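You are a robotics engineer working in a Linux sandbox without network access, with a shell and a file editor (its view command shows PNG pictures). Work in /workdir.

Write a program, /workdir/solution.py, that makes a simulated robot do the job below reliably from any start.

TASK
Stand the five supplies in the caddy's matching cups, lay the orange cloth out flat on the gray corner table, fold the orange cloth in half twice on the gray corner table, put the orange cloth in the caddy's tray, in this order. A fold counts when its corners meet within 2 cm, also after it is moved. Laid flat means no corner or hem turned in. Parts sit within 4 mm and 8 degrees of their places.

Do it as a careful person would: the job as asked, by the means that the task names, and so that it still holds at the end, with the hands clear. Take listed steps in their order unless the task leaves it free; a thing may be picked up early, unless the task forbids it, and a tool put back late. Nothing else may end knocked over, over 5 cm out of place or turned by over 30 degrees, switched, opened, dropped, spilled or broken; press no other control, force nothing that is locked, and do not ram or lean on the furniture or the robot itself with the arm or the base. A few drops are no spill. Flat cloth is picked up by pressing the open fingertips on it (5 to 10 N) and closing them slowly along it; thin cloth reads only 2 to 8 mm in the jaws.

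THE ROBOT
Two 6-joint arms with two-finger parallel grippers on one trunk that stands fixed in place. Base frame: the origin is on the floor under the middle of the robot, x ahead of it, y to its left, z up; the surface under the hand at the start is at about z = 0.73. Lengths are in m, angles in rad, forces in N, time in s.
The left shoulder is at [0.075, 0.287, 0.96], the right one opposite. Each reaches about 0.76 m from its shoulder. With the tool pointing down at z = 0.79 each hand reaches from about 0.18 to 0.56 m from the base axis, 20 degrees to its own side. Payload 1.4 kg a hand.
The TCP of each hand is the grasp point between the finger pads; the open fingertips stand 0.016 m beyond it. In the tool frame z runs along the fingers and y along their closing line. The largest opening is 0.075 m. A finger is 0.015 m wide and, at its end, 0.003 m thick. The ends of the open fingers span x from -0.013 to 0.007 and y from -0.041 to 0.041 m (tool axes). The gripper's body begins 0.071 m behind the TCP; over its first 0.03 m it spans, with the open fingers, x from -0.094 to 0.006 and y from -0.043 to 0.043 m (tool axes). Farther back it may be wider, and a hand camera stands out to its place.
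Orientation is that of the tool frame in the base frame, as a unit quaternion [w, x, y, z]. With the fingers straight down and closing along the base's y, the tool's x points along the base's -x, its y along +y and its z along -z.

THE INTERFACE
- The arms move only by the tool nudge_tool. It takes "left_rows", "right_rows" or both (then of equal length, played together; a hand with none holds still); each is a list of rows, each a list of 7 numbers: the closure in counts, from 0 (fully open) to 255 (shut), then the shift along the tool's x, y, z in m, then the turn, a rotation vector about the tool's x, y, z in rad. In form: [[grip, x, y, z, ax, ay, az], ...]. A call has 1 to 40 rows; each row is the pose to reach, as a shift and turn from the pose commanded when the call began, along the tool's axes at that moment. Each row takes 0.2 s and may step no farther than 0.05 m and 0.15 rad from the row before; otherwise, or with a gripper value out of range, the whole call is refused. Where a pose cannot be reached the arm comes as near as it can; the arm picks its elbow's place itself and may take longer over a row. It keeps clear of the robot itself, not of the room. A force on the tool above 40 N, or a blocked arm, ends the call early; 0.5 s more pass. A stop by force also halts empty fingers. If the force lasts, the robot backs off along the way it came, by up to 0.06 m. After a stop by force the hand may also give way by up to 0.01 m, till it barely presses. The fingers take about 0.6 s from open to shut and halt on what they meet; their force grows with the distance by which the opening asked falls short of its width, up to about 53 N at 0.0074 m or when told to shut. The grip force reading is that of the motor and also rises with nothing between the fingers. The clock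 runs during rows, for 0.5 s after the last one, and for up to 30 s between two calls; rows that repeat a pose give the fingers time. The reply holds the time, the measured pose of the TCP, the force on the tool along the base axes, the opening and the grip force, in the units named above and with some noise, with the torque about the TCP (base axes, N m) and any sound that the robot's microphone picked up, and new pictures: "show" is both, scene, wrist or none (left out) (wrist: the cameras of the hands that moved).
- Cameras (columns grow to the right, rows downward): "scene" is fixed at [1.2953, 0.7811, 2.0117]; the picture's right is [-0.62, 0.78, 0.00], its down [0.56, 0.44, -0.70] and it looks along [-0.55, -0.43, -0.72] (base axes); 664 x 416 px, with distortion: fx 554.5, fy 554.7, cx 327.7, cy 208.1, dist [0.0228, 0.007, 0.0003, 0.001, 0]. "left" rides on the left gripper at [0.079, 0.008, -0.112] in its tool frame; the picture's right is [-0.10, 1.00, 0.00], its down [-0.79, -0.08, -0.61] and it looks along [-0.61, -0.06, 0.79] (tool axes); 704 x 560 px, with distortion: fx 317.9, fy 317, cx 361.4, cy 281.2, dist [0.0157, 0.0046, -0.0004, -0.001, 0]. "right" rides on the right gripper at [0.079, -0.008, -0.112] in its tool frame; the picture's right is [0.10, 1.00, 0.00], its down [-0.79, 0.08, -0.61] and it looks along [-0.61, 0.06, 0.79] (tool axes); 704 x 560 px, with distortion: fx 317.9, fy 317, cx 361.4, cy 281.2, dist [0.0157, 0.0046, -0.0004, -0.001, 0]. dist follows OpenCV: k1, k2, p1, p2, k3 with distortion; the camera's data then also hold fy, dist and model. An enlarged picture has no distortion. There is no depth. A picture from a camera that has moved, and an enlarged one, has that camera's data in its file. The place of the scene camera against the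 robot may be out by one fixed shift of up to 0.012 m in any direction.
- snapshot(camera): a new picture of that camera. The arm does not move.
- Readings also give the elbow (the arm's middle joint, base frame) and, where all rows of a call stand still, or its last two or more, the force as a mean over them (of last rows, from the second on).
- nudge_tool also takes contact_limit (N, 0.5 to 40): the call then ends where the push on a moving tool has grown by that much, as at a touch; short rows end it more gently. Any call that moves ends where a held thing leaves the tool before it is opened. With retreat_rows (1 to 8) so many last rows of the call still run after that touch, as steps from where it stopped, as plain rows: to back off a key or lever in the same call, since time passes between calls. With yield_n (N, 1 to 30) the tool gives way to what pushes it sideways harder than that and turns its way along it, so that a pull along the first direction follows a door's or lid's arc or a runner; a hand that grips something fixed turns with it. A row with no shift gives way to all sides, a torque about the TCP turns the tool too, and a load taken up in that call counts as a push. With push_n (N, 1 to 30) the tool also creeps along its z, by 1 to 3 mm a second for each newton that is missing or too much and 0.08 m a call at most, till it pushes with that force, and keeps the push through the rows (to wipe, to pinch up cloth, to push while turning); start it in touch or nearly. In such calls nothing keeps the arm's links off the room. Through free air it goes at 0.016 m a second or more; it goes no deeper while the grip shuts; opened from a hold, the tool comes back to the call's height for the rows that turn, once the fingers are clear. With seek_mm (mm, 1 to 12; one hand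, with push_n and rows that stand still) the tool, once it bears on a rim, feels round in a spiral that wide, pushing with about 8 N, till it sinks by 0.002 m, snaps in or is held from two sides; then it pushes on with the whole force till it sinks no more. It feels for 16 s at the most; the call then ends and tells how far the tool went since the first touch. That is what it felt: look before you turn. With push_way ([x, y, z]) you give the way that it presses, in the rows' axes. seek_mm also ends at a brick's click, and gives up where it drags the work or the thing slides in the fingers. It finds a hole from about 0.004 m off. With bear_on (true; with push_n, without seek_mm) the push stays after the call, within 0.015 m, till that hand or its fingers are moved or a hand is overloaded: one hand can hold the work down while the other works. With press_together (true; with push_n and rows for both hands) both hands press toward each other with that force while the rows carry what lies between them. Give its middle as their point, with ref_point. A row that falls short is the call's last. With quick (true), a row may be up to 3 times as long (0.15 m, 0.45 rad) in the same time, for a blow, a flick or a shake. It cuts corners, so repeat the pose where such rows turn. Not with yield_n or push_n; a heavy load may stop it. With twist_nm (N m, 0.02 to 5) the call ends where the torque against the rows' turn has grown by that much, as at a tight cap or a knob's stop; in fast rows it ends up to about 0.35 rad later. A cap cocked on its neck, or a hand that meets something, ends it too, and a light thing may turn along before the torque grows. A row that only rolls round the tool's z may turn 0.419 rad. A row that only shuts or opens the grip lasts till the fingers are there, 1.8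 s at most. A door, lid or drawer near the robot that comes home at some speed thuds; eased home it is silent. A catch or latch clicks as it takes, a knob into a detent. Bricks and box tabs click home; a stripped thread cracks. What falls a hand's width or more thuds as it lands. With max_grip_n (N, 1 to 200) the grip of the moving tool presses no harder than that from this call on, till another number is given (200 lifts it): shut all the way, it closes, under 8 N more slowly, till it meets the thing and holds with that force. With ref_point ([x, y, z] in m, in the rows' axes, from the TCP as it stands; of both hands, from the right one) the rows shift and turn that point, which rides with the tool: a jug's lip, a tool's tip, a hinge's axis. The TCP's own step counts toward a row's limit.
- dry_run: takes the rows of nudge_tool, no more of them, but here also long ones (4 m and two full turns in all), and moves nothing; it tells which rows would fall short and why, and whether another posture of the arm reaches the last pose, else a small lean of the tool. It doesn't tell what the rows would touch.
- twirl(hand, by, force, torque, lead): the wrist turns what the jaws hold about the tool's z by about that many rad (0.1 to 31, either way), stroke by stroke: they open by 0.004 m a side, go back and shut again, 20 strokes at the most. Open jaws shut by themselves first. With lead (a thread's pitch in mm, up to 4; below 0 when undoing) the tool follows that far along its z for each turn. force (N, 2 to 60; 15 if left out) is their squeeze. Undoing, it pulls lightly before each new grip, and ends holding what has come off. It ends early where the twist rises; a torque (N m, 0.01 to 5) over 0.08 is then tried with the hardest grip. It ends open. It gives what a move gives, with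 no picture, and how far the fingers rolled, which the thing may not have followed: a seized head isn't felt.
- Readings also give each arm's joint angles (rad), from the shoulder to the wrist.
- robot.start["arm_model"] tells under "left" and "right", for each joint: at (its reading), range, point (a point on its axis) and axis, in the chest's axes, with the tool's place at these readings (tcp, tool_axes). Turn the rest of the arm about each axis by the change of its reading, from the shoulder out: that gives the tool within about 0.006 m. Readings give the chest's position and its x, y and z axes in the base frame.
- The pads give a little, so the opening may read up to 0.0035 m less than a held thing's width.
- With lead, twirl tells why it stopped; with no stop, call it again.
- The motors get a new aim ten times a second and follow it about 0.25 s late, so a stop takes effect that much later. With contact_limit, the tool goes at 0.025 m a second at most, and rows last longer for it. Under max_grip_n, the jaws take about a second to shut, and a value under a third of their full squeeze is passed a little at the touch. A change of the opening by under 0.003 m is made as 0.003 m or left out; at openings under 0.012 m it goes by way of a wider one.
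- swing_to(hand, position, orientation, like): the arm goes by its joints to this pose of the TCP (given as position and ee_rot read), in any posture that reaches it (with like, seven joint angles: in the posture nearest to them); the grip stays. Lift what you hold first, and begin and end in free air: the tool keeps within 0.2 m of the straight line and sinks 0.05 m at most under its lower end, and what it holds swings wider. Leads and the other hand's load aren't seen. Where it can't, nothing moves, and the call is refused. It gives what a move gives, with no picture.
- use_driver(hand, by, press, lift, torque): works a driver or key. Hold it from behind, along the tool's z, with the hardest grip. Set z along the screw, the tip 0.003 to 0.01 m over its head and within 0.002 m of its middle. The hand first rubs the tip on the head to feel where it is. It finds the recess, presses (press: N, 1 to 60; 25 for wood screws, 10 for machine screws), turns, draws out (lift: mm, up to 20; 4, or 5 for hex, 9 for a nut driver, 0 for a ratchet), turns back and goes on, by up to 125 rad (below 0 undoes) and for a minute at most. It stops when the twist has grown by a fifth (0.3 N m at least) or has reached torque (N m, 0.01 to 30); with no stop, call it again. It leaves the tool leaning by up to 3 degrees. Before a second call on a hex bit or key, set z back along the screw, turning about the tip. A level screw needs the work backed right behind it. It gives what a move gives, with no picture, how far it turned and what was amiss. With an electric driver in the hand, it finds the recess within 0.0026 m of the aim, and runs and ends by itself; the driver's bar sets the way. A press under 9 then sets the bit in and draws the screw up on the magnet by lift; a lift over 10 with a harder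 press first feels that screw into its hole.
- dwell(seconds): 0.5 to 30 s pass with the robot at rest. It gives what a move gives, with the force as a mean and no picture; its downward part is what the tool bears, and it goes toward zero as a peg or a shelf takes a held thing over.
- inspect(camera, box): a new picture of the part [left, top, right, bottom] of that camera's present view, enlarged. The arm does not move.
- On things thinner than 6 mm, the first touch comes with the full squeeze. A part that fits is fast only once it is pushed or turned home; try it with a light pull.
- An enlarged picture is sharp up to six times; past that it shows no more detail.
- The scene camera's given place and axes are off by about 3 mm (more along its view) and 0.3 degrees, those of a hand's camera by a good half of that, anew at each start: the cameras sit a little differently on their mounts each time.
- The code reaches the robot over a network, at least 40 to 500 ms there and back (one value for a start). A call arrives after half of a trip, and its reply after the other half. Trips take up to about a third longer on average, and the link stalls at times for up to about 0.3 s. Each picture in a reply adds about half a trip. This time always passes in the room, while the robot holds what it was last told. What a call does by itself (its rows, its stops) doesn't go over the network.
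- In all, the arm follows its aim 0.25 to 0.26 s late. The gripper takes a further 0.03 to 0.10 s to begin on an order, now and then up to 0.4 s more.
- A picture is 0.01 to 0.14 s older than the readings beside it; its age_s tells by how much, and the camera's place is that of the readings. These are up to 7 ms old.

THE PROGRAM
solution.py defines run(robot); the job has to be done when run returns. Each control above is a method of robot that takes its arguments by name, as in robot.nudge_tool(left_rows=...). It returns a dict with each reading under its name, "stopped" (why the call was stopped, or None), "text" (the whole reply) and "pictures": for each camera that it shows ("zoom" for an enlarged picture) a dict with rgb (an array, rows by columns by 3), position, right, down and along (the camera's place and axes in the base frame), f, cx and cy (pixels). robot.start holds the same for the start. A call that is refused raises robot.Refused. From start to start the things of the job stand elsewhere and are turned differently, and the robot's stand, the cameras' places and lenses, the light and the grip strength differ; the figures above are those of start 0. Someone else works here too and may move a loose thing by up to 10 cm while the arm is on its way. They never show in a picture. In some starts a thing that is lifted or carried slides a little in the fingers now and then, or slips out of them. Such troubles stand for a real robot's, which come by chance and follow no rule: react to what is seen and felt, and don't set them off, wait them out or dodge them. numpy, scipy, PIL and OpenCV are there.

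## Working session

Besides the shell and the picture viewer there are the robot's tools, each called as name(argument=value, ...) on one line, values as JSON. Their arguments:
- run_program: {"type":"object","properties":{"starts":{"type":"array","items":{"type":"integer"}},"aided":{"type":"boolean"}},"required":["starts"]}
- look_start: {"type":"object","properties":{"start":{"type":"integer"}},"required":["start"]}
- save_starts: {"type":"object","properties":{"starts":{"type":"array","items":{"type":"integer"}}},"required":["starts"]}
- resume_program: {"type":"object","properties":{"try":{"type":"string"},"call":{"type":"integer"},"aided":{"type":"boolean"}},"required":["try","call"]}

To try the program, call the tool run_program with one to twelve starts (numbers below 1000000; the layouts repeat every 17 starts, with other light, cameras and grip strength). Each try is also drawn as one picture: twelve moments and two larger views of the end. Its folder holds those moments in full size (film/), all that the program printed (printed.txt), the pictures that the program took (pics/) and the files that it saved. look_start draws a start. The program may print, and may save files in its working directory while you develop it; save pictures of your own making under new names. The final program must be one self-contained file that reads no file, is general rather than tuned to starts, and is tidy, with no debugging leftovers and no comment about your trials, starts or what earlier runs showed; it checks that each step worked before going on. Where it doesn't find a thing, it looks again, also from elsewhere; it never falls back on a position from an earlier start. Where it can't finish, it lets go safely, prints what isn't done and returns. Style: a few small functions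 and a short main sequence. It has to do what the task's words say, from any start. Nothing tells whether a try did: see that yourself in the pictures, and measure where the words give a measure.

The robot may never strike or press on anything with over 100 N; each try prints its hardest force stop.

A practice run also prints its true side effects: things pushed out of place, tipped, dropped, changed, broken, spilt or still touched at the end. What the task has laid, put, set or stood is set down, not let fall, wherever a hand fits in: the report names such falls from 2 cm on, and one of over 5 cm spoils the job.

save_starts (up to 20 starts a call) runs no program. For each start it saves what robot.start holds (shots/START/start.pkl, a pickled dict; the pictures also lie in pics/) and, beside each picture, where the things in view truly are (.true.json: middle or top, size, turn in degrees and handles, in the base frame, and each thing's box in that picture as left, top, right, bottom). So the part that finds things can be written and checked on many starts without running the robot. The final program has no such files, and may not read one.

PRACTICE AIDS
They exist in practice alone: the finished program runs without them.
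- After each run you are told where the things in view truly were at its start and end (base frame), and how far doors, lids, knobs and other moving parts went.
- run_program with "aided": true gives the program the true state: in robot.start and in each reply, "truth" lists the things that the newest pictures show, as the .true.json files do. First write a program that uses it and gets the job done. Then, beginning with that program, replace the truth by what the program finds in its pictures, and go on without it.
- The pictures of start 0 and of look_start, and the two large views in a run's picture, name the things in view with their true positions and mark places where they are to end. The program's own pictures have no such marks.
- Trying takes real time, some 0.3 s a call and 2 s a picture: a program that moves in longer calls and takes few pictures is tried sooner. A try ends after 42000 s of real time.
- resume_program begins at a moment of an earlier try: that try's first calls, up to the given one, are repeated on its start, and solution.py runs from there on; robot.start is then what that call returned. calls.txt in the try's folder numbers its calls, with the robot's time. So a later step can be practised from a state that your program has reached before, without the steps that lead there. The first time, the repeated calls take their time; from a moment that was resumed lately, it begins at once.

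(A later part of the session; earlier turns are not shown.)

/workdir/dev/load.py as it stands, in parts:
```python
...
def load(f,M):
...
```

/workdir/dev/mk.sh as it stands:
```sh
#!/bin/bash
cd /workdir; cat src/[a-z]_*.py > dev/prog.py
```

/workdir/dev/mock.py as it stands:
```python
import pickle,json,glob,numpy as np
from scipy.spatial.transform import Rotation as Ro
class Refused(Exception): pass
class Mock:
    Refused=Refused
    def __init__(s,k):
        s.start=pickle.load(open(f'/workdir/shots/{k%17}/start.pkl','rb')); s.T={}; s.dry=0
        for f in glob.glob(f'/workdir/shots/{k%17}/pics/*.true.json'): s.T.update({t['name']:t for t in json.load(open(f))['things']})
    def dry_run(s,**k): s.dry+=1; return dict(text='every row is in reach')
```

```bash
cd /workdir; cat src/e_see.py src/f_cloth.py; cat dev/dbg.py dev/sup.py
```

```text
# ---------------------------------------------------------------- seeing the cloth

CLOTH_CELL = .002


def orange_at(view, points):
    """Whether the view shows cloth at the points; it looks paler the more aslant it is seen."""
    return sample(view.colour('orange'), view.project(points)) > .1 + .45 * unit(view.eye - points)[..., 2]


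class Outline:
    """The cloth as the views show it from above. Its corners go round from the near right one to the near left one."""

    def __init__(self, views, z=TABLE + .002):
        grid = plane(z, CLOTH_CELL, (.1, -.45), (.9, .8))
        seen = sum(sample(view.free, view.project(grid)) for view in views)
        orange = sum(orange_at(view, grid) * 1. for view in views) > .49 * np.maximum(seen, 1)
        _, labels, stats, _ = cv2.connectedComponentsWithStats(cv2.erode(np.uint8(orange), np.ones((5, 5))))
        mask = orange & (cv2.dilate(np.uint8(labels == 1 + np.argmax(np.r_[stats[1:, 4], 0])), np.ones((9, 9))) > 0)
        self.points, self.area = grid[mask], mask.sum() * CLOTH_CELL ** 2
        self.whole = self.area > .003 and (seen[cv2.dilate(np.uint8(mask), np.ones((5, 5))) > 0] > 0).all()
        if self.area > .003:
            middle, _, angle = cv2.minAreaRect(np.float32(self.points[:, :2]))
            self.middle, self.yaw = level(middle, z), np.radians((angle + 45) % 90 - 45)
            self.corners = np.array([self.points[np.argmax(self.points @ way(self.yaw + k * np.pi / 4))] for k in (-3, -1, 1, 3)])
            depth = cv2.distanceTransform(np.uint8(mask), cv2.DIST_L2, 5) * CLOTH_CELL
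            self.inner = grid[depth > min(.045, .7 * depth.max())]
            self.sides = norm(np.roll(self.corners, -1, 0) - self.corners)


def see_cloth(rig, point):
    """Looks down at the cloth with the left hand, from more places if need be, till all its outline has been seen."""
    arm, views = rig.left, []
    arm.opening = 0
    for swing, shift in (-.9, 0), (.3, 0), (-.6, -.15), (0, .1), (-1.2, 0), (0, -.3):
        aim = level(point, TABLE) + [0, shift, 0]
        heading = heading_of(aim - arm.shoulder)
        if visit(rig, arm, (look_at(aim, heading + swing * less, tilt, distance, .42)
                            for distance in (.45, .4) for less in (1, .6) for tilt in (.1, .3, -.1, .5, .7))):
            views.append(rig.look(arm))
            cloth = Outline(views)
            if cloth.whole:
                return cloth
            if cloth.area > .003:
                point = cloth.points.mean(0) - [0, shift, 0]
    raise Failed('the cloth was not found')


def corner_in(view, near, outward):
    """The cloth's corner that points `outward` near the given point, as this view shows it; or None."""
    grid = level(near, 0) + plane(TABLE + .003, .001, (-.05, -.05), (.05, .05))
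    points = grid[cv2.morphologyEx(np.uint8(orange_at(view, grid)), cv2.MORPH_OPEN, np.ones((3, 3))) > 0]
    if len(points) < 100:
        return None
    corner = points[np.argsort(points @ outward)[-4:]].mean(0)
    clear = sample(view.free, view.project(corner + .002 * outward)[None])[0] and abs(corner - near)[:2].max() < .047
    return corner if clear else None


# ---------------------------------------------------------------- handling the cloth

SIDE = .302
INSET = .012
FACING = .6


def fingertip(pose):
    return pose[0] + pose[1] @ [np.clip(-.05 * pose[1][2, 0] - .004, -.013, .005), 0, FINGERTIP]


def tip_at(point, axes, height=0.):
    """The pose that has the fingertips so far above this point of the table."""
    return level(point, TABLE + height) - fingertip((0, axes)), axes


def stance(room, arm, point, heading, tilt, height=0., twist=.45):
    """The pose with the fingertips over the point that is clear and in reach, with as little more twist and tilt as may be."""
    options = itertools.product(np.arange(-8, 9) * .15, np.arange(0, .86 + 1.5 * height - tilt, .07))
    for swing, more in sorted(options, key=lambda option: abs(option[0]) + .8 * option[1]):
        pose = tip_at(point, hand_axes(heading + swing, tilt + more), height)
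        x, _, z = pose[0] + pose[1] @ CAMERA
        if abs(swing) < twist + .01 and (x > .205 or z > .9) and room.gap(pose) > .008:
            if arm.reaches(raised(pose, .01)):
                return pose
    raise Failed('the cloth is out of reach')


def slide_path(rig, cloth, middle, yaw):
    """The left hand's poses that drag the cloth to this place, from a spot where friction also turns it aright."""
    arm, room, shift, spin = rig.left, Room(rig, FULL_OPENING), level(middle - cloth.middle, 0), yaw - cloth.yaw
    pull, offsets = turn(-spin / 2 * UP) @ unit(shift), cloth.inner - cloth.middle
    aside = np.clip(norm(cloth.points - cloth.middle).mean() ** 2 * spin / norm(shift), -.1, .1)
    for less, lead in (1, .07), (1, 0), (.6, 0), (.3, -.05), (0, .1):
        offset = offsets[np.argmin(abs(offsets @ np.cross(pull, UP) - less * aside) + .3 * abs(offsets @ pull - lead))]
        heading, path = heading_of(cloth.middle + offset + shift / 2 - arm.shoulder) - spin / 2, []
        with contextlib.suppress(Failed):
            for share in np.linspace(0, 1.05, 5):
                chord = share * np.sinc(share * spin / 2 / np.pi) / np.sinc(spin / 2 / np.pi) * turn((share - 1) * spin / 2 * UP) @ shift
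                path.append(stance(room, arm, cloth.middle + chord + turn(share * spin * UP) @ offset, heading + share * spin, 0))
            return path
    raise Failed('the cloth is out of reach')


def slide(rig, cloth, middle, yaw):
    """Drags the cloth to this place under the left hand's open fingertips."""
    arm, path = rig.left, slide_path(rig, cloth, middle, yaw)
    arm.opening = FULL_OPENING
    rig.move({arm: arm.route(raised(path[0], .02), TABLE + .12)})
    rig.settle({arm: raised(path[0], .006)}, .004, 2)
    rig.move({arm: path[:1]}, step=.004)
    pressing = dict(push_n=5, push_way=(-UP @ arm.pose[1]).tolist())
    rig.play({arm: [arm.reading] * 4}, **pressing)
    rig.move({arm: [raised(pose, fingertip(arm.pose)[2] - TABLE) for pose in path[1:]]}, step=.012, **pressing)
    rig.move({arm: [raised(arm.pose, .03), arm.leaned(raised(arm.pose, .1))]}, step=.02)


class Hold:
    """Hands on a line across the cloth: in line if there is room for that, else leaning toward each other."""

    def __init__(self, rig, arms, spots, heading):
        self.rig, self.arms, self.room = rig, arms, Room(rig, .04)
        self.spots, self.heading, self.span = spots, heading, norm(spots[-1] - spots[0])
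        self.styles = ((0, 0),) if len(arms) == 1 else ((0, .3), (0, .1)) if self.span > .2 else ((0, FACING), (np.pi, FACING))

    def poses(self, points, heading, height, twist):
        return [stance(self.room, arm, point, heading + back, tilt, height, twist)
                for arm, point, (back, tilt) in zip(self.arms, points, self.styles)]

    def carrying(self, middle, heading, height):
        half = max(self.span / 2 - .002, 0) * way(heading)
        return self.poses((middle - half, middle + half), heading, height, 1.2)

    def move(self, stops, **options):
        return self.rig.move(dict(zip(self.arms, map(list, zip(*stops)))), **options)

    def approach(self):
        """Brings the open hands near the spots, drawn back along the fingers."""
        self.axes = [axes for _, axes in self.poses(self.spots, self.heading, 0, .45)]
        for arm in self.arms:
            arm.opening = .04
        near = [spot - .08 * axes[:, 2] for spot, axes in zip(self.spots, self.axes)]
        self.move([self.poses(near, self.heading, height, 1.2) for height in (.19, .07)], step=.04)

    def edges(self, lengths):
        """For each hand, the corners that it sees at these distances before and behind its spot."""
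        ahead, found = way(self.heading - np.pi / 2), []
        for arm, spot, out in zip(self.arms, self.spots, (-way(self.heading), way(self.heading))):
            view = self.rig.look(arm)
            found.append([corner_in(view, spot + INSET * out + length * ahead, unit(out + np.sign(length) * ahead)) for length in lengths])
        return found

    def pinch(self, opening, force):
        """Presses the open fingertips on the spots, closes them slowly and lifts a little."""
        rig = self.rig
        above = lambda height: [tip_at(spot, axes, height) for spot, axes in zip(self.spots, self.axes)]
        for arm in self.arms:
            arm.opening = opening
        self.move([above(.025), above(.012)], step=.02)
        rig.settle(dict(zip(self.arms, above(.009))), .0025, 4)
        self.move([above(0)], step=.004)
        rig.press(self.arms, force)
        rig.set_fingers(self.arms, 0, int(opening / .005), max_grip_n=200)
        rig.set_fingers(self.arms, 0, 2)
        rig.press(self.arms, -force)
        self.move([[tip_at(fingertip(arm.pose), axes, .03) for arm, axes in zip(self.arms, self.axes)]], step=.012)

    def lay(self, end, heading, onward, run_up, floor=0., length=.147):
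        """Lifts the cloth till it hangs and trails it down, toward `onward`, so that the hands come to rest round `end`."""
        middle, start, hang = np.mean(self.spots, 0), end - (length + run_up) * onward, length + .033 + 5 * floor
        stops = [self.carrying(middle, self.heading, height) for height in (hang / 2, hang)]
        stops += [self.carrying(middle + share * (start - middle), self.heading + share * (heading - self.heading), hang)
                  for share in (.25, .5, .75, 1, 1)]
        down = [self.carrying(end - share * length * onward, heading, floor + .008 + share * (length - .02)) for share in (1, .57, .14, 0)]
        self.move(stops, step=.025)
        self.move(down, step=.015)
        self.rig.settle(dict(zip(self.arms, self.carrying(end, heading, floor + .005))), .004, 1)

    def release(self, shift):
        self.rig.set_fingers(self.arms, .025, 4)
        poses = [(arm.pose[0] + shift, arm.pose[1]) for arm in self.arms]
        self.move([[arm.leaned(raised(pose, up)) for arm, pose in zip(self.arms, poses)] for up in (.004, .08)], step=.015)


def caddy_left(rig):
    origin, axes = rig.caddy
    return (origin + box((-PLATE[0], PLATE[0]), (-PLATE[1], PLATE[1]), [0]) @ axes.T)[:, 1].max()

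# ---- dev helpers
import os,pickle,time
np.set_printoptions(suppress=True,precision=3,linewidth=200)
START=int(os.getcwd().split('start')[-1]) if 'start' in os.getcwd() else 0
DBG=dict(n=0)
def tr(r,name): return next((t for t in r.get('truth',[]) if t['name']==name),None)
def zoom(rig,c,rad,name):
    robot=rig.robot
    if 's' not in DBG: DBG['s']=robot.start['pictures']['scene'] if 'scene' in robot.start.get('pictures',{}) else robot.snapshot(camera='scene')['pictures']['scene']
    p=DBG['s']; d=np.array(c)-p['position']; z=d@p['along']; u=np.array([p['f']*(d@p['right'])/z+p['cx'],p['f']*(d@p['down'])/z+p['cy']]); w=rad*p['f']/z
    H,W=p['rgb'].shape[:2]; u=np.clip(u,[w*1.3,w*.82],[W-1-w*1.3,H-1-w*.82])
    r=robot.inspect(camera='scene',box=[int(b) for b in(u[0]-w*1.3,u[1]-w*.82,u[0]+w*1.3,u[1]+w*.82)])
    DBG['n']+=1; cv2.imwrite('z%02d_%s.jpg'%(DBG['n'],name),r['pictures']['zoom']['rgb'][...,::-1]); return r
def keep(view,name):
    DBG['n']+=1; cv2.imwrite('z%02d_%s.jpg'%(DBG['n'],name),view.rgb[...,::-1])
def gaps(r):
    t=tr(r,'orange cloth')
    if not t: return None
    C=np.array(t['own_corners']); return [int(1e3*norm(C[i]-C[j])) for i,j in((0,1),(2,3),(1,2),(0,3),(0,2),(1,3))]
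_call=Rig.play
def _logged(self,tracks,opening=None,**k):
    r=_call(self,tracks,opening,**k); k.update({a.side+'_rows':t for a,t in tracks.items()}); DBG['c']=DBG.get('c',0)+1; DBG['r']=r
    opts={a:(len(b) if a.endswith('rows') else np.round(b,2).tolist() if isinstance(b,list) else b) for a,b in k.items()}
    extra={a:b for a,b in r.items() if not a.startswith(('left','right','chest','stopped in')) and a not in('t','text','truth','pictures','stopped')}
    with open('trace.txt','a') as f:
        print(DBG['c'],r['t'],opts,*[f"| {a.side[0]} {a.pose[0]} q{a.q.round(2)} w{a.width} F{r[a.side+'_wrist_force']}" for a in self.arms if a.side+'_rows' in k],[l for l in r['text'].split('\n') if not l.startswith(('left_','right_','chest','t:','truth')) and 'png' not in l and 'joints allow' not in l and l] or '',file=f)
    #with open('texts.txt','a') as f: print(DBG['c'],[l for l in r['text'].split('\n') if not l.startswith(('left_','right_','chest','t:','truth'))],'\n',file=f)
    if r['t']>DBG.get('cap',400): raise TimeUp()
    return r
class TimeUp(Exception): pass
Rig.play=_logged
def dump(view,tag,**k):
    d={a:b for a,b in view.__dict__.items() if a not in('maps','free','whole','rgb','arm')}
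    with open('views.pkl','ab') as f: pickle.dump(dict(tag=tag,t=DBG['r']['t'],view=d|dict(arm=view.arm.__dict__),jpg=cv2.imencode('.jpg',view.rgb,[cv2.IMWRITE_JPEG_QUALITY,95])[1],whole=cv2.imencode('.png',view.whole)[1],truth=DBG['r'].get('truth'),**k),f)
NAMES=dict(white='alcohol bottle',purple='glue stick',yellow='grease jar',red='needle tube',blue='oil bottle')
mm=lambda v:np.round(np.array(v)*1e3).astype(int).tolist()
m1=lambda v:np.round(np.array(v)*1e3,1).tolist()
def log(*a):
    with open('log.txt','a') as f: print('%.0f'%DBG['r']['t'],*[str(x).replace(', ',',') for x in a],file=f)
def wrap(name,show,owner=None):
    f=getattr(owner,name) if owner else globals()[name]
    def g(*a,**k):
        r=f(*a,**k); log(name,show(r,*a,**k)); return r
    setattr(owner,name,g) if owner else globals().__setitem__(name,g)
_look=Rig.look
def _l(self,arm):
    v=_look(self,arm); DBG['v']=v; DBG.setdefault('T',{}).update({t['name']:t for t in DBG['r'].get('truth') or []})
    dump(v,'look',state=self.state.copy(),cov=self.cov.copy(),done=[s.done for s in self.supplies],arms=[dict(a.__dict__) for a in self.arms]); return v
Rig.look=_l
_allows=Rig.allows
def _a(self,paths):
    rows={arm.side+'_rows':arm.rows(arm.readings_for(poses)) for arm,poses in paths.items()}
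    try: t=self.robot.dry_run(**rows)['text']
    except self.robot.Refused as e: t='fall short refused '+str(e)
    if 'fall short' in t:
        with open('dry.txt','a') as f: print(DBG['r']['t'],[(a.side,len(p),p[-1][0]) for a,p in paths.items()],t[:130].replace('\n',' '),file=f)
    return 'fall short' not in t
Rig.allows=_a

def _reg(r,rig,s,held0,**k):
    held,c=r; place=in_room(twisted(rig.right.pose,c),held); t=DBG['T'].get(s.name); k=DBG['T'].get('green caddy'); o=''
    if t and k:
        C=(level(k['centre'],TABLE),turn(np.radians(k['yaw'])*UP)); o=f"err{mm(place[:3]-s.in_cup(rig.caddy)[:3]-(t['centre']-s.in_cup(C)[:3]))} tilt {np.degrees(np.arccos(place[5])):.0f}/{t['tilt']}"
    return f"{s.colour} held{mm(held[:3])} {np.degrees(np.arctan2(-held[3],-held[5])):.0f} corr{mm(c[:3])} off{mm(place[:3]-s.half*place[3:]-s.in_cup(rig.caddy)[:3]+s.half*UP)} m{DBG['m']} {o}"
_fit=Supply.fit
def _f(self,*a): r=_fit(self,*a); DBG['m']=r[1].round(1).tolist(); return r
Supply.fit=_f
_steer=Landing.steer
def _s(self,*shifts): _steer(self,*shifts); DBG.setdefault('st',[]).append(('W' if len(shifts[0])==2 else '')+','.join(map(str,mm(self.off)))+'/%.0f'%self.arm.push)
Landing.steer=_s
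wrap('aim',lambda r,l,h:(len(DBG.get('st',[])),DBG.pop('st',[0])[-1:]),Landing); wrap('enter',lambda r,l:(bool(r),' '.join(DBG.pop('st',[]))),Landing); wrap('rest',lambda r,l:' '.join(DBG.pop('st',[])),Landing)
wrap('regard',_reg); wrap('take',lambda r,rig,s,g,o:(s.colour,r is not None and mm(r[:3]),rig.right.width)); wrap('put',lambda r,rig,s,h,g,*a:(s.colour,g,bool(s.done)))
wrap('survey',lambda r,rig,*a:[(s.colour,s.place is not None and int(s.place[5]>.9)) for s in rig.supplies if not s.done]); wrap('check_cups',lambda r,rig:[bool(s.done) for s in rig.supplies])
def begin(robot):
    rig=Rig(robot); rig.set_fingers(rig.arms,0); park(rig,*rig.arms)
    for arm in rig.arms: calibrate(rig,arm); park(rig,arm)
    return rig
def run_supplies(robot):
    rig=begin(robot)
    try: stand_supplies(rig)
    except Failed as e: print(e)
    park(rig,rig.right)
```

```bash
cd /workdir; cat dev/base19.py dev/exp19.py; cat dev/x9.py
```

```text
def show_cloth(rig,cloth,name): log(name,'sides',mm(cloth.sides),'mid',mm(cloth.middle[:2]),'yaw %.0f'%np.degrees(cloth.yaw))
_mv=Hold.move
def _m(self,stops,**k):
    st=_mv(self,stops,**k)
    if st: log('MOVE',st[:70])
    return st
Hold.move=_m
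def place_cloth(rig,cloth,goal,yaw,within,name):
    for _ in range(2):
        if norm((cloth.middle-goal)[:2])<within and abs(cloth.yaw-yaw)<.17: break
        slide(rig,cloth,goal,yaw); cloth=see_cloth(rig,goal)
    return cloth
def corners(rig,name,c,rad=.15):
    t=tr(zoom(rig,c,rad,name),'orange cloth'); DBG['C']=np.array(t['own_corners']) if t else DBG['C']; DBG['top']=t and mm(t['top_z']-TABLE); return DBG['C']
def pairs(rig,name,c):
    C=corners(rig,name,c,.17); log(name,[mm((C[i]-C[j])[:2]) for i,j in((1,2),(0,3))],'top',DBG['top']); return C
def show(rig,name,c,R=np.eye(3)):
    C=corners(rig,name,c,.11); m=C.mean(0); m[2]=TABLE; log(name,'=%d'%(1e3*max(norm(a-b) for a in C for b in C)),[mm((C[i]-m)@R) for i in(0,3,1,2)],'top',DBG['top']); return C
D=np.radians; YY=np.array([0,1.,0])
class Grip(Hold):
    stretch=0
    def carrying(s,middle,heading,height):
        half=(s.span/2+s.stretch)*way(heading); return s.poses((middle-half,middle+half),heading,height,1.2)
    def pinch(s,opening,force,turns=((0,1),)):
        rig=s.rig; above=lambda h,I=(0,1):{s.arms[i]:tip_at(s.spots[i],s.axes[i],h) for i in I}; go=lambda hs,I,**k:rig.move({s.arms[i]:[above(h)[s.arms[i]] for h in hs] for i in I},**k)
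        for I in turns:
            arms=[s.arms[i] for i in I]
            for i in I: s.arms[i].opening=opening[i]
            go((.035,.016),I,step=.02); rig.settle(above(.012,I),.0025,4)
            if len(I)==1: rig.look(arms[0])
            note=[go((0,),I,step=.004) or '']
            for _ in range(4):
                rig.press(arms,force); note.append([round(a.push) for a in arms])
                if not _: note.append([mm(fingertip(s.arms[i].pose)-level(s.spots[i],TABLE)) for i in I])
                r=rig.set_fingers(arms,0,1,max_grip_n=25); note.append(m1([a.width for a in arms]))
                if not r['stopped']: rig.press(arms,-force); break
                note.append('STOP')
                for a in arms: a.opening=max(a.width-.004,0)
            rig.set_fingers(arms,0,2,max_grip_n=200); log(' pinch',*note,m1([a.width for a in arms]))
        s.spots=[fingertip(a.pose) for a in s.arms]; s.span=norm((s.spots[0]-s.spots[-1])[:2]); s.room=Room(rig,.025); go((.03,),(0,1),step=.012)
    def pitched(s,middle,height,angles,heading=np.pi/2):
        half=(s.span/2+s.stretch)*way(heading); s.got=[]; out=[]
        for arm,point,axes,angle in zip(s.arms,(middle-half,middle+half),s.axes,angles):
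            for less in np.arange(1,-.01,-.05):
                pose=tip_at(point,arm.leaned(tip_at(point,turn(less*angle*YY)@axes,height))[1],height); x,_,z=pose[0]+pose[1]@CAMERA
                if arm.reaches(pose,.08) and s.room.gap(pose)>.004 and (x>.205 or z>.89): break
            else: log('no pose',arm.side,mm(point),mm(height)); raise Failed('pitched')
            out.append(pose); s.got.append(round(np.degrees(turn_of(pose[1]@axes.T)[1])))
        return out
    def lay(s,end,heading,onward,run_up,floor,length,roll=0):
        rig=s.rig; middle,start,hang=np.mean(s.spots,0),end-(length+run_up)*onward,length+.033+8*floor
        at=(lambda p,H,h,t:s.pitched(p,h,[t*roll]*2,H)) if roll else (lambda p,H,h,t:s.carrying(p,H,h))
        stops=[s.carrying(middle,s.heading,h) for h in(hang/2,hang)]+[s.carrying(middle+t*(start-middle),s.heading+t*(heading-s.heading),hang) for t in(.25,.5,.75,1,1)]
        down=[at(end-t*length*onward,heading,floor+.012+t*(length-.024),r) for t,r in((1,0),(.57,.2),(.14,.8),(0,1))]
        s.move(stops,step=.025); s.onward=onward
        s.move(down,step=.015); rig.settle(dict(zip(s.arms,at(end,heading,floor+(.009 if roll else .005),1))),.004,1); s.ends=[fingertip(a.pose) for a in s.arms]
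    def let_go(s,opening,slip):
        rig=s.rig; now=[a.pose for a in s.arms]; rig.set_fingers(s.arms,opening,3)
        if slip: s.move([[a.leaned((p+slip*s.onward+.002*UP,ax)) for a,(p,ax) in zip(s.arms,now)]],step=.005)
        rig.set_fingers(s.arms,.028,2); s.move([[a.leaned((a.pose[0]-.03*a.pose[1][:,2]+up*UP,a.pose[1])) for a in s.arms] for up in(.003,.06)],step=.015); park(rig,*s.arms)
def drape(rig,cloth,inset,end,roll,slip):
    C=cloth.corners; ahead=unit(C[1]-C[0]+C[2]-C[3]); v=np.cross(UP,ahead); a=(C[0]+C[1])/2; b=(C[2]+C[3])/2
    h=Grip(rig,(rig.right,rig.left),[a+.012*v,b-inset*v],heading_of(v)); h.stretch=-.0005; h.approach()
    for i,arm in enumerate(h.arms):
        view=rig.look(arm); pair,out=((C[3],C[2]),v) if i else((C[0],C[1]),-v); e=[corner_in(view,c,unit(out+k*ahead)) for c,k in zip(pair,(-1,1))]
        if e[0] is not None and e[1] is not None: h.spots[i]=(e[0]+e[1])/2-(.012,inset)[i]*out
        h.spots[i]=h.spots[i]-.001*ahead
    T0=corners(rig,'flat',cloth.middle,.2); h.pinch((.04,.04),8); [rig.look(a) for a in h.arms]; T=corners(rig,'drawn',cloth.middle,.2); log(' drawn',mm((T-T0)[[1,2,0,3]]@ahead))
    h.lay(end,np.pi/2,way(0),.04,0,.147,roll); log(' rolled',h.got); h.let_go(*slip); pairs(rig,'fold1',end-[.07,0,0]); return h
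def turned(rig,cloth,goal,spin):
    slide(rig,cloth,goal,spin); return see_cloth(rig,goal)
def to_strip(rig,x,inset,roll,slip):
    for s in rig.supplies: s.done=True
    cloth=see_cloth(rig,[.5,.33]); y0=np.clip(caddy_left(rig)+.085,.09,.155)
    cloth=place_cloth(rig,cloth,np.array([.41,y0+.14,TABLE]),0,.035,'slid'); park(rig,rig.left)
    drape(rig,cloth,inset,np.array([.41,y0+.135,TABLE]),roll,slip)
    cloth=see_cloth(rig,[.35,y0+.135]); show_cloth(rig,cloth,'one'); goal=np.array([x,y0+.077,TABLE]); cloth=turned(rig,cloth,goal,-np.pi/2)
    if cloth.sides[0]<.2: raise Failed('not turned')
    cloth=place_cloth(rig,cloth,goal,0,.025,'slid'); park(rig,rig.left); return cloth,y0
def from_above(rig,arm,point,heading):
    visit(rig,arm,(look_at(point,heading,tilt,.27,.25) for tilt in(.05,.2,.35,.5,.65))); return rig.look(arm)
def ends(rig,cloth,hem,depth,opening,force=8):
    C=cloth.corners; ex=unit(C[1]-C[0]+C[2]-C[3]); ey=np.cross(UP,ex); K=[(45,depth,opening) if i==hem else (55,.016,.056) for i in(0,1)]; spots=[]; note=[]; T=corners(rig,'before',C[3*hem],.1)
    for i,(arm,c) in enumerate(zip((rig.right,rig.left),(C[0],C[3]))):
        arm.opening=0; s=1-2*i; e=corner_in(from_above(rig,arm,c,heading_of(ex)+s*D(45)),c,-unit(ex+s*ey)); note.append(e is not None and mm((e-c)[:2])); e=c if e is None else e; spots.append(e+K[i][1]*(ex+s*ey))
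        if i==hem: note.append([mm((t-e)[:2]) for t in T[[0,3,1,2]] if norm(t-e)<.08])
        rig.move({arm:[arm.leaned(tip_at(c-[0,.07*s,0],hand_axes(heading_of(ex)+s*D(55),.7),.16))]})
    h=Grip(rig,(rig.right,rig.left),spots,heading_of(ey)); h.styles=[((1-2*i)*D(K[i][0])-np.pi/2,.75) for i in(0,1)]; h.stretch=-.001; h.approach()
    log(' seen',*note); h.pinch([k[2] for k in K],force,((1-hem,),(hem,))); h.depth=depth; return h
def flip(rig,h,short,release):
    A,B=[1,2],[0,3]; C=corners(rig,'up',h.spots[1],.12); f=fingertip(rig.left.pose); log('up',[mm(C[i]-f) for i in A],m1([a.width for a in h.arms]),'span',mm(h.span)); [rig.look(a) for a in h.arms]
    mid=np.mean(h.spots,0); at=lambda m,z,t:h.pitched(m,z,(t*D(60),t*D(65))); X=lambda x:np.array([x,mid[1],TABLE]); h.onward=way(0)
    h.move([at(X(mid[0]),.08,.2),at(X(.28),.13,.3),at(X(.255),.15,.45),at(X(.255),.15,.45),at(X(.30),.135,.6)],step=.02)
    def target(name):
        C=corners(rig,name,X(.4),.15); b=C[B].mean(0); [rig.look(a) for a in h.arms]; return b,level(b,TABLE)-[h.depth+short,h.depth+h.span/2+h.stretch,0]
    b0,end=target('apex'); h.move([at(end-[.1,0,0],.105,.85),at(end-[.05,0,0],.06,1)],step=.015); b,end=target('near')
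    h.move([at(end-[.013,0,0],.025,1)],step=.015); rig.settle(dict(zip(h.arms,at(end,.016,1))),.003,3); h.move([at(end,.012,1)],step=.005)
    C=corners(rig,'down',b,.1); log('down',h.got,'B',mm(b[:2]),mm((b-b0)[:2]),'tip',mm(fingertip(rig.left.pose)-level(b,TABLE)),'A',[mm(C[i]-b) for i in A],'B',[mm((C[i]-b)[:2]) for i in B]); [rig.look(a) for a in h.arms]
    h.let_go(*release); C=corners(rig,'left',b,.1); log('left A-B',mm(C[A].mean(0)-C[B].mean(0)),'B moved',mm((C[B].mean(0)-b)[:2])); return end-[.05,0,0]
def run_cloth(robot,k):
    rig=begin(robot); inset=(.019,.024)[k%2]; roll,slip=((.65,(.013,.025)),(.65,(.02,0)),(.35,(.016,.025)))[k//4]
    depth,op=((.016,.06),(.021,.066))[k//2%2]; short,release=((.008,(.013,.035)),(0,(.02,.025)),(.004,(.016,.022)))[k%3]; deep=(.021,.027)[k//3%2]
    log('inset',mm(inset),'roll',roll,mm(slip),'| depth',mm(depth),'short',mm(short),mm(release),'| deep',mm(deep))
    cloth,y0=to_strip(rig,.485,inset,roll,slip); h=ends(rig,cloth,1,depth,op); c=flip(rig,h,short,release); show(rig,'fold2',c)
    cloth=see_cloth(rig,c); show_cloth(rig,cloth,'packet'); goal=np.array([.42,y0+.077,TABLE])
    cloth=turned(rig,cloth,goal+[0,.15,0],-np.pi/2); cloth=turned(rig,cloth,goal,-np.pi/2); park(rig,rig.left)
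    h=ends(rig,cloth,0,deep,.075,10); C=corners(rig,'up4',h.spots[0],.1); log('up4',[mm(C[j]-fingertip(rig.right.pose)) for j in(0,3,1,2)],'span',mm(h.span)); [rig.look(a) for a in h.arms]
    o,a=rig.caddy; h.lay(o+a@[0,-.035-.045,0],heading_of(-a[:,0]),-a[:,1],0,FLOOR,.13); h.let_go(.025,0); show(rig,'tray',o+a@[0,-.035,0])
def run(robot):
    DBG['cap']=450
    try: run_cloth(robot,START//17)
    except (TimeUp,Failed) as e: print('ended',repr(e))
import sys; sys.path.insert(0,'/workdir/dev')
from sim import *
from scipy.optimize import linprog
from scipy.spatial import ConvexHull
def depth(A,B):
    E=np.r_[ConvexHull(A).equations,ConvexHull(B).equations]; r=linprog([0,0,0,1],A_ub=np.c_[E[:,:3],-np.ones(len(E))],b_ub=-E[:,3],bounds=[(None,None)]*4); return 2*r.x[3]
for k in map(int,sys.argv[1:]):
    M,S=setup(k); st=M.stance; G=[]; Z=.732
    def s(room,arm,point,heading,tilt,height=0.,twist=.45):
        try: return st(room,arm,point,heading,tilt,height,twist)
        except M.Failed:
            pose=M.tip_at(point,M.hand_axes(heading,tilt),height); c=pose[0]+pose[1]@M.CAMERA
            print('  fail',arm.side,M.mm(point[:2]),'h %.3f head %.0f'%(height,np.degrees(heading)),M.mm(c[[0,2]]),M.mm(room.gap(pose)),arm.reaches(M.raised(pose,.01))); raise
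    M.stance=s; mv=M.Hold.move
    def m(h,stops,**kw):
        for stop in stops:
            r=mv(h,[stop],**kw)
            if len(h.arms)==2 and h.span<.2:
                a,b=[x.shapes()[2:] for x in h.arms]; G.append((round(1e3*min(depth(p,q) for p in a for q in b)),round(S.r['t']),[round(np.degrees(M.heading_of(-x.pose[1][:,0]))) for x in h.arms],[round(float(np.arccos(-x.pose[1][2,2])),2) for x in h.arms]))
        return r
    M.Hold.move=m
    def c(rig,name,c,rad=0):
        M.DBG['top']=0; y0,y1=S.poly[:,1].min(),S.poly[:,1].max(); y=y0 if 'Yr' in open('log.txt').read() else y1
        if name=='up': return np.array([[.33,y,Z]]*4)
        if name=='apex': S.poly=np.array([[.295,y0,Z],[.45,y0,Z],[.45,y1,Z],[.295,y1,Z]])
        return np.array([[.45,y,Z]]*4)
    M.corners=c; M.run(S); L=open('log.txt').read().split('\n'); print(k,k%17,L[0],'|',L[-2].split()[1],S.short[:2],min(G),[l.split()[2] for l in L if 'down' in l],[l for l in L if 'no pose' in l])
```

```bash
cd /workdir; grep -h "down" runs/025_start*/log.txt | cut -c1-200; cat dev/sim.py; python dev/x9.py 0 18 36 90
```

```text
206 down [1.0,0.75] tip [-13,-14,8] A [[-13,-15,6],[-14,-18,5]] B [[11,6],[7,-9]]
252 down [0.6,1.0] tip [-19,-19,16] A [[-30,-8,23],[-34,-8,22]] B [[11,3],[11,-7]]
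202 down [1.0,1.0] tip [-11,-13,13] A [[-16,-2,15],[-9,-8,9]] B [[1,7],[1,-6]]
212 down [1.0,0.65] tip [-11,-13,6] A [[-103,-98,23],[-102,-100,22]] B [[2,9],[1,-9]]
228 down [1.0,0.6] tip [-12,13,8] A [[-111,144,13],[-126,131,0]] B [[-8,-10],[12,8]]
201 down [1.0,1.0] tip [-13,-18,14] A [[-32,-18,27],[-38,-18,28]] B [[14,0],[7,-7]]
202 down [0.9,1.0] tip [-12,-14,15] A [[-30,16,19],[-36,5,23]] B [[9,6],[8,-15]]
200 down [1.0,1.0] tip [-12,-18,16] A [[-26,-17,31],[-34,-16,43]] B [[22,5],[-14,-6]]
214 down [1.0,1.0] tip [-12,-14,16] A [[-24,-5,16],[-24,-5,14]] B [[5,10],[5,-9]]
252 down [1.0,0.55] tip [-15,-20,10] A [[-16,-8,12],[-19,3,11]] B [[26,-13],[15,-12]]
218 down [1.0,0.55] tip [-15,18,10] A [[-18,22,5],[-110,109,19]] B [[-3,-3],[4,2]]
"""Kinematic stand-in for the robot: ideal moves, flat drawing of the cloth."""
import sys,os,pickle,numpy as np,cv2; sys.path.insert(0,'/workdir/dev')
from mock import Mock
from scipy.spatial.transform import Rotation as Ro
class Sim(Mock):
    def __init__(s,k,M):
        super().__init__(k); s.M=M; s.r={a:b for a,b in s.start.items() if a!='pictures'}; s.arms={d:M.Arm(d,s.start,np.zeros(12)) for d in('left','right')}
        s.mount={d:(s.start['pictures'][d],a.reading) for d,a in s.arms.items()}; s.poly=np.array(s.T['orange cloth']['own_corners']); s.poly[:,2]=.732; s.short=[]
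    def nudge_tool(s,show=None,**k):
        M=s.M; pics={}
        for d,a in s.arms.items():
            if d+'_rows' not in k: continue
            p,R=a.reading; rows=np.array(k[d+'_rows']); st=np.diff(np.r_[np.zeros((1,6)),rows[:,1:]],axis=0); assert len(rows)<=40 and M.norm(st[:,:3]).max()<.0501
            for row in rows:
                pose=p+R@row[1:4],R@M.turn(row[4:]); q=a.solve(pose,a.q,0)
                if q is None: s.short.append((d,pose[0].round(3).tolist(),round(s.r['t']))); q=a.solve(pose,None,0)
                if q is not None: a.q=q
            a.reading=pose; x,y,z,w=Ro.from_matrix(pose[1]).as_quat(); J=np.zeros(7); J[a.JOINTS]=a.q
            s.r.update({d+'_position':pose[0],d+'_ee_rot':[w,x,y,z],d+'_joint angles':J,d+'_width':max(.002,.075*(1-row[0]/255))}); a.read(s.r)
            if show:
                c,(p0,R0)=s.mount[d]; W=lambda pose:pose[1]@R0.T; pic=dict(c,position=pose[0]+W(pose)@(c['position']-p0),**{n:W(pose)@c[n] for n in('right','down','along')}); pic.pop('dist',0)
                t=a.pose; H,Wd=c['rgb'].shape[:2]; u,v=np.meshgrid(np.arange(Wd),np.arange(H)); ray=(pic['along']+((u-c['cx'])/c['f'])[...,None]*pic['right']+((v-c['cy'])/c['f'])[...,None]*pic['down'])@(W(t)@W(pose).T).T
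                e=t[0]+W(t)@(c['position']-p0); G=e+ray*((.732-e[2])/np.minimum(ray[...,2:],-.01)); sg=np.array([np.cross(b-a_,G-a_)[...,2] for a_,b in zip(s.poly,np.roll(s.poly,-1,0))])
                im=np.full((H,Wd,3),150,np.uint8); im[(sg>0).all(0)|(sg<0).all(0)]=(240,130,30); pic['rgb']=im; pics[d]=pic
        s.r['t']+=.5+.2*len(rows); return dict(s.r,stopped=None,text='',pictures=pics,truth=[])
    def snapshot(s,camera): return dict(truth=[dict(name='orange cloth',own_corners=s.poly,lies_open=1,top_z=.73)],pictures=s.start['pictures'])
    def inspect(s,**k): return dict(truth=s.snapshot(0)['truth'],pictures=dict(zoom=dict(rgb=np.zeros((4,4,3),np.uint8))))
def setup(k):
    os.makedirs(f'/tmp/sim_start{k}',exist_ok=True); os.chdir(f'/tmp/sim_start{k}'); os.system('rm -f *'); import importlib.util as I
    sp=I.spec_from_file_location('sol','/workdir/solution.py'); M=I.module_from_spec(sp); sp.loader.exec_module(M); S=Sim(k,M); M.dump=lambda *a,**k:0
    def begin(robot):
        rig=M.Rig(robot); g=S.T['green caddy']; rig.state[:3]=*g['centre'][:2],np.radians(g['yaw']); rig.set_fingers(rig.arms,0); M.park(rig,*rig.arms); return rig
    M.begin=begin; slide=M.slide; drape=M.drape
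    def t(rig,cloth,goal,yaw): slide(rig,cloth,goal,yaw); S.poly=M.level(goal,.732)+(S.poly-S.poly.mean(0))@M.turn((yaw-cloth.yaw)*M.UP).T
    def rect(r,l,v): S.poly=np.array([r,l,l+v,r+v]); S.poly[:,2]=.732
    def d(rig,cloth,*a):
        h=drape(rig,cloth,*a); mid=np.mean(h.ends,0); w=cloth.sides[1]/2; rect(mid+[-.14,-w,0],mid+[-.14,w,0],np.array([.145,0,0])); return h
    def fan(rig,name,c):
        M.log(name); o,a=rig.caddy
        return (o+a@[.065,-.095,0],M.unit(a@[1,-1,0])) if name in('tray','last') else (S.poly[0]*1,M.unit(np.array([-1.,-1,0])))
    M.fan=fan; M.slide=t; M.drape=d; M.Rig.press=lambda *a:None
    return M,S
if __name__=='__main__':
    for k in map(int,sys.argv[1:]):
        M,S=setup(k); M.run(S); L=open('log.txt').read().split('\n')[:-1]; print(k,k%17,L[-1].split()[1],'t',round(S.r['t']),'short',S.short[:1],len(S.short),[l[4:] for l in L if 'None' in l or 'no tray' in l],flush=True)
0 0 3 inset 19 roll 0.65 [13,25] | depth 16 short 8 [13,35] | deep 21 | tray [] (10, 231, [43, -57], [0.75, 0.75]) ['[43,59]'] []
18 1 3 inset 24 roll 0.65 [13,25] | depth 16 short 0 [20,25] | deep 21 | tray [] (10, 230, [48, -52], [0.75, 0.75]) ['[42,59]'] []
36 2 3 inset 19 roll 0.65 [13,25] | depth 21 short 4 [16,22] | deep 21 | tray [] (10, 231, [49, -51], [0.75, 0.75]) ['[45,59]'] []
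90 5 3 inset 24 roll 0.65 [20,0] | depth 16 short 4 [16,22] | deep 27 | tray [] (7, 227, [46, -54], [0.75, 0.75]) ['[44,59]'] []
```

```bash
cd /workdir; cat dev/exp18.py | head -60; cat src/c_plan.py | head -50
```

```text
D=np.radians
KINDS=dict(t18=(45,.013,.013,.055),t26=(45,.018,.018,.072),side=(0,.014,.017,.046),loop=(60,.015,.015,.056))
def ends(rig,cloth,kinds,tilt,force=8):
    C=cloth.corners; ex=unit(C[1]-C[0]+C[2]-C[3]); ey=np.cross(UP,ex); K=[KINDS[k] for k in kinds]
    at=lambda c,i:c+K[i][1]*ex+(1-2*i)*K[i][2]*ey
    h=Grip(rig,(rig.right,rig.left),[at(C[0],0),at(C[3],1)],heading_of(ey)); h.styles=[((1-2*i)*D(K[i][0])-np.pi/2,tilt) for i in(0,1)]; h.stretch=-.002; h.approach(); note=[]
    for i,(arm,c) in enumerate(zip(h.arms,(C[0],C[3]))):
        e=corner_in(rig.look(arm),c,-unit(ex+(1-2*i)*ey)); note.append(e is not None and mm((e-c)[:2]))
        if e is not None: h.spots[i]=at(e,i)
    log(' seen',*note); h.pinch([k[3] for k in K],force,0,.03); h.K=K; return h
def easy(h,i,point,height,turning):
    arm=h.arms[i]
    for less in np.arange(1,-.01,-.05):
        pose=arm.leaned(tip_at(point,turning(less)@h.axes[i],height)); pose=tip_at(point,pose[1],height); x,_,z=pose[0]+pose[1]@CAMERA
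        if arm.reaches(pose,.08) and h.room.gap(pose)>.004 and (x>.205 or z>.89): return pose,less
    log('no pose',i,mm(point),mm(height)); raise Failed('flip')
def flip(rig,h,hem,style,release):
    A,B=((0,3),(1,2)) if hem==0 else((1,2),(0,3))
    C=corners(rig,'up',h.spots[hem],.12); f=fingertip(h.arms[hem].pose); order=np.argsort(C[:,0]); A,B=sorted(order[:2]),sorted(order[2:]); log('up',[mm(C[i]-f) for i in A],m1([a.width for a in h.arms])); [rig.look(a) for a in h.arms]
    def rot(i,t):
        kind,angle=style[i]
        if kind=='y': return lambda less:turn([0,t*less*D(angle),0])
        return lambda less:turn(t*less*D(angle+45-h.K[i][0])*(1-2*i)*UP)@turn(t*.15*h.axes[i][:,1])
    half=(h.span/2-.002)*way(np.pi/2); mid=np.mean(h.spots,0); got=[]
    def at(m,z,t):
        r=[easy(h,i,m+(2*i-1)*half,z,rot(i,t)) for i in(0,1)]; got[:]=[round(float(x[1]),2) for x in r]; return [x[0] for x in r]
    X=lambda x:np.array([x,mid[1],TABLE])
    h.move([at(X(mid[0]),.08,.2),at(X(.28),.13,.3),at(X(.255),.15,.45),at(X(.255),.15,.45),at(X(.30),.135,.6)],step=.02)
    C=corners(rig,'apex',X(.36),.17); b=C[B].mean(0); log('apex B',mm(b[:2]),mm((C[B[0]]-C[B[1]])[:2])); [rig.look(a) for a in h.arms]
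    end=level(b,TABLE)+[-h.K[hem][1],(1-2*hem)*h.K[hem][2],0]-(2*hem-1)*half; z=(.006,.012)[release>0]
    h.move([at(end-[.095,0,0],.105,.85),at(end-[.045,0,0],.06,1),at(end-[.012,0,0],.025,1)],step=.015); rig.settle(dict(zip(h.arms,at(end,z+.004,1))),.003,3); h.move([at(end,z,1)],step=.005)
    C=corners(rig,'down',b,.1); log('down',got,'tip',mm(fingertip(h.arms[hem].pose)-level(b,TABLE)),'A',[mm(C[i]-b) for i in A],'B',[mm((C[i]-b)[:2]) for i in B]); [rig.look(a) for a in h.arms]
    now=[a.pose for a in h.arms]
    if release:
        rig.set_fingers(h.arms,.013,3); h.move([[a.leaned((p+[release,0,.003],ax)) for a,(p,ax) in zip(h.arms,now)]],step=.005); rig.set_fingers(h.arms,.03,2)
    else: rig.set_fingers(h.arms,.03,4)
    h.move([[a.leaned((a.pose[0]-.03*a.pose[1][:,2]+up*UP,a.pose[1])) for a in h.arms] for up in(0,.06)],step=.015); h.move([[a.leaned((a.pose[0]+[0,.04*k,.08],hand_axes(-k*1.2,.5))) for a,k in zip(h.arms,(-1,1))]],step=.04); park(rig,*h.arms)
    C=corners(rig,'left',b,.1); log('left A',[mm(C[i]-b) for i in A],'B',[mm((C[i]-b)[:2]) for i in B]); return end-[.06,0,0]
def run_cloth(robot,k):
    rig=begin(robot); name=['Y','Yr','S','P','Y','Yr','S','P','N','Y','S','P'][k]; t=('t18','t26')[k//4%2]; hem=int(name!='Yr'); op=(.04,.036)[k%2]
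    kinds,tilt,style,release=dict(Y=((t,t),.75,(('z',90),('z',90)),0),Yr=((t,t),.75,(('z',90),('z',90)),0),S=((t,'side'),.75,(('y',55),('y',75)),.035),P=((t,t),.75,(('y',60),('y',65)),.035),N=((t,t),.75,(('y',0),('y',0)),.035))[name]; log(name,t,'op',op); kinds=[x if i==hem else 'loop' for i,x in enumerate(kinds)]
    cloth,y0=to_strip(rig,.485,2*hem-1,op); h=ends(rig,cloth,kinds,tilt); c=flip(rig,h,hem,style,release); show(rig,'fold2',c)
    cloth=see_cloth(rig,c); show_cloth(rig,cloth,'packet'); goal=np.array([.42,y0+.077,TABLE]); s=1-2*hem
    cloth=turned(rig,cloth,goal+[0,.15,0],s*np.pi/2); y=cloth.yaw; cloth=turned(rig,cloth,goal,s*np.pi/2); log('yaws',round(np.degrees(y)),round(np.degrees(cloth.yaw))); park(rig,rig.left); show(rig,'turned',goal,turn(np.pi*UP))
    h=ends(rig,cloth,('t26','loop')[::2*hem-1],.75,10); i=1-hem; C=corners(rig,'up4',h.spots[i],.1); log('up4',[mm(C[j]-fingertip(h.arms[i].pose)) for j in(0,3,1,2)]); [rig.look(a) for a in h.arms]
    o,a=rig.caddy; h.lay(o+a@[0,-.035-.05,0],heading_of(-a[:,0]),-a[:,1],0,FLOOR,.135); h.let_go(0,.025); show(rig,'tray',o+a@[0,-.035,0])
def run(robot):
    DBG['cap']=420
    try: run_cloth(robot,START//17)
    except (TimeUp,Failed) as e: print('ended',repr(e))


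# ---------------------------------------------------------------- planning the grips

def in_hand(pose, place):
    return np.r_[(place[:3] - pose[0]) @ pose[1], place[3:] @ pose[1]]


def in_room(pose, held):
    return np.r_[pose[0] + pose[1] @ held[:3], pose[1] @ held[3:]]


def holding(place, held, spin):
    """The hand's pose when a supply that sits at `held` in the tool frame is at `place`, spun so far about its axis."""
    axes = body_axes(place) @ turn(spin * UP) @ frame_of(held[3:], [0, 1, 0]).T
    return place[:3] - axes @ held[:3], axes


def holdings(place, held):
    """The ways to hold it there: all round if it stands, else from above."""
    if place[5] > .9:
        return [holding(place, held, spin) for spin in np.arange(24) * np.pi / 12]
    return [min((holding(place, held, spin) for spin in (0, np.pi)), key=lambda pose: pose[1][2, 2])]


class Room:
    """What stands on the table, for a hand with the given opening to keep clear of."""

    def __init__(self, rig, opening, besides=None):
        (origin, axes), (x, y) = rig.caddy, PLATE
        corners = np.array([(-x, -y), (x, -y), (x, TRAY_END), (-x, TRAY_END), (-x, -y), (-x, CUP_ROW), (x, CUP_ROW)])
        walls = np.concatenate([np.linspace(corners[k], corners[k + 1], 30) for k in (0, 1, 2, 3, 5)])
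        self.supplies = [s.surface(s.in_cup(rig.caddy) if s.done else s.place) for s in rig.supplies
                         if s is not besides and (s.done or s.place is not None)]
        self.points = np.concatenate([rig.soft, origin + np.c_[walls, np.full(len(walls), RIM - .004)] @ axes.T, *self.supplies])
        self.give = .02 * (np.arange(len(self.points)) < len(rig.soft))
        parts = hand_parts(opening)
        self.faces = [np.unique(ConvexHull(part).equations.round(5), axis=0) for part in parts]
        self.corners = np.concatenate(parts[2:])

    def gap(self, pose):
        """The least gap between the hand and the table or anything on it."""
        p, axes = pose
        near = norm(self.points - p) < .25
        local = np.c_[(self.points[near] - p) @ axes, np.ones(near.sum())].T
        gaps = [((faces @ local).max(0) + self.give[near]).min(initial=1) for faces in self.faces]
        return min(*gaps, p[2] + (self.corners @ axes[2]).min() - TABLE - .008)


class Planner:
```

```bash
cd /workdir; python - <<'E'
import pickle
f=open('runs/025_start54/views.pkl','rb'); L=[]
try:
    while 1: L.append(pickle.load(f))
except EOFError: pass
for d in (L[10],L[-1]):
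    print([t for t in d['truth'] if 'cloth' in t['name']])
E
sh dev/mk.sh; cat dev/prog.py dev/dbg.py dev/sup.py dev/base19.py dev/exp19.py > solution.py; python dev/lint.py solution.py
```

```text
[{'name': 'orange cloth', 'centre': [0.435, 0.264, 0.731], 'corners': [[0.233, 0.195, 0.731], [0.508, 0.066, 0.731], [0.63, 0.342, 0.733], [0.356, 0.471, 0.731]], 'top_z': 0.733, 'own_corners': [[0.356, 0.471, 0.731], [0.233, 0.195, 0.731], [0.508, 0.066, 0.731], [0.63, 0.342, 0.733]], 'lies_open': 1.0}]
[{'name': 'orange cloth', 'centre': [0.432, 0.163, 0.742], 'corners': [[0.362, 0.099, 0.749], [0.496, 0.084, 0.735], [0.502, 0.235, 0.742], [0.373, 0.233, 0.735]], 'top_z': 0.787, 'own_corners': [[0.362, 0.099, 0.749], [0.367, 0.106, 0.742], [0.366, 0.102, 0.755], [0.369, 0.11, 0.74]], 'lies_open': 0.23}]
```

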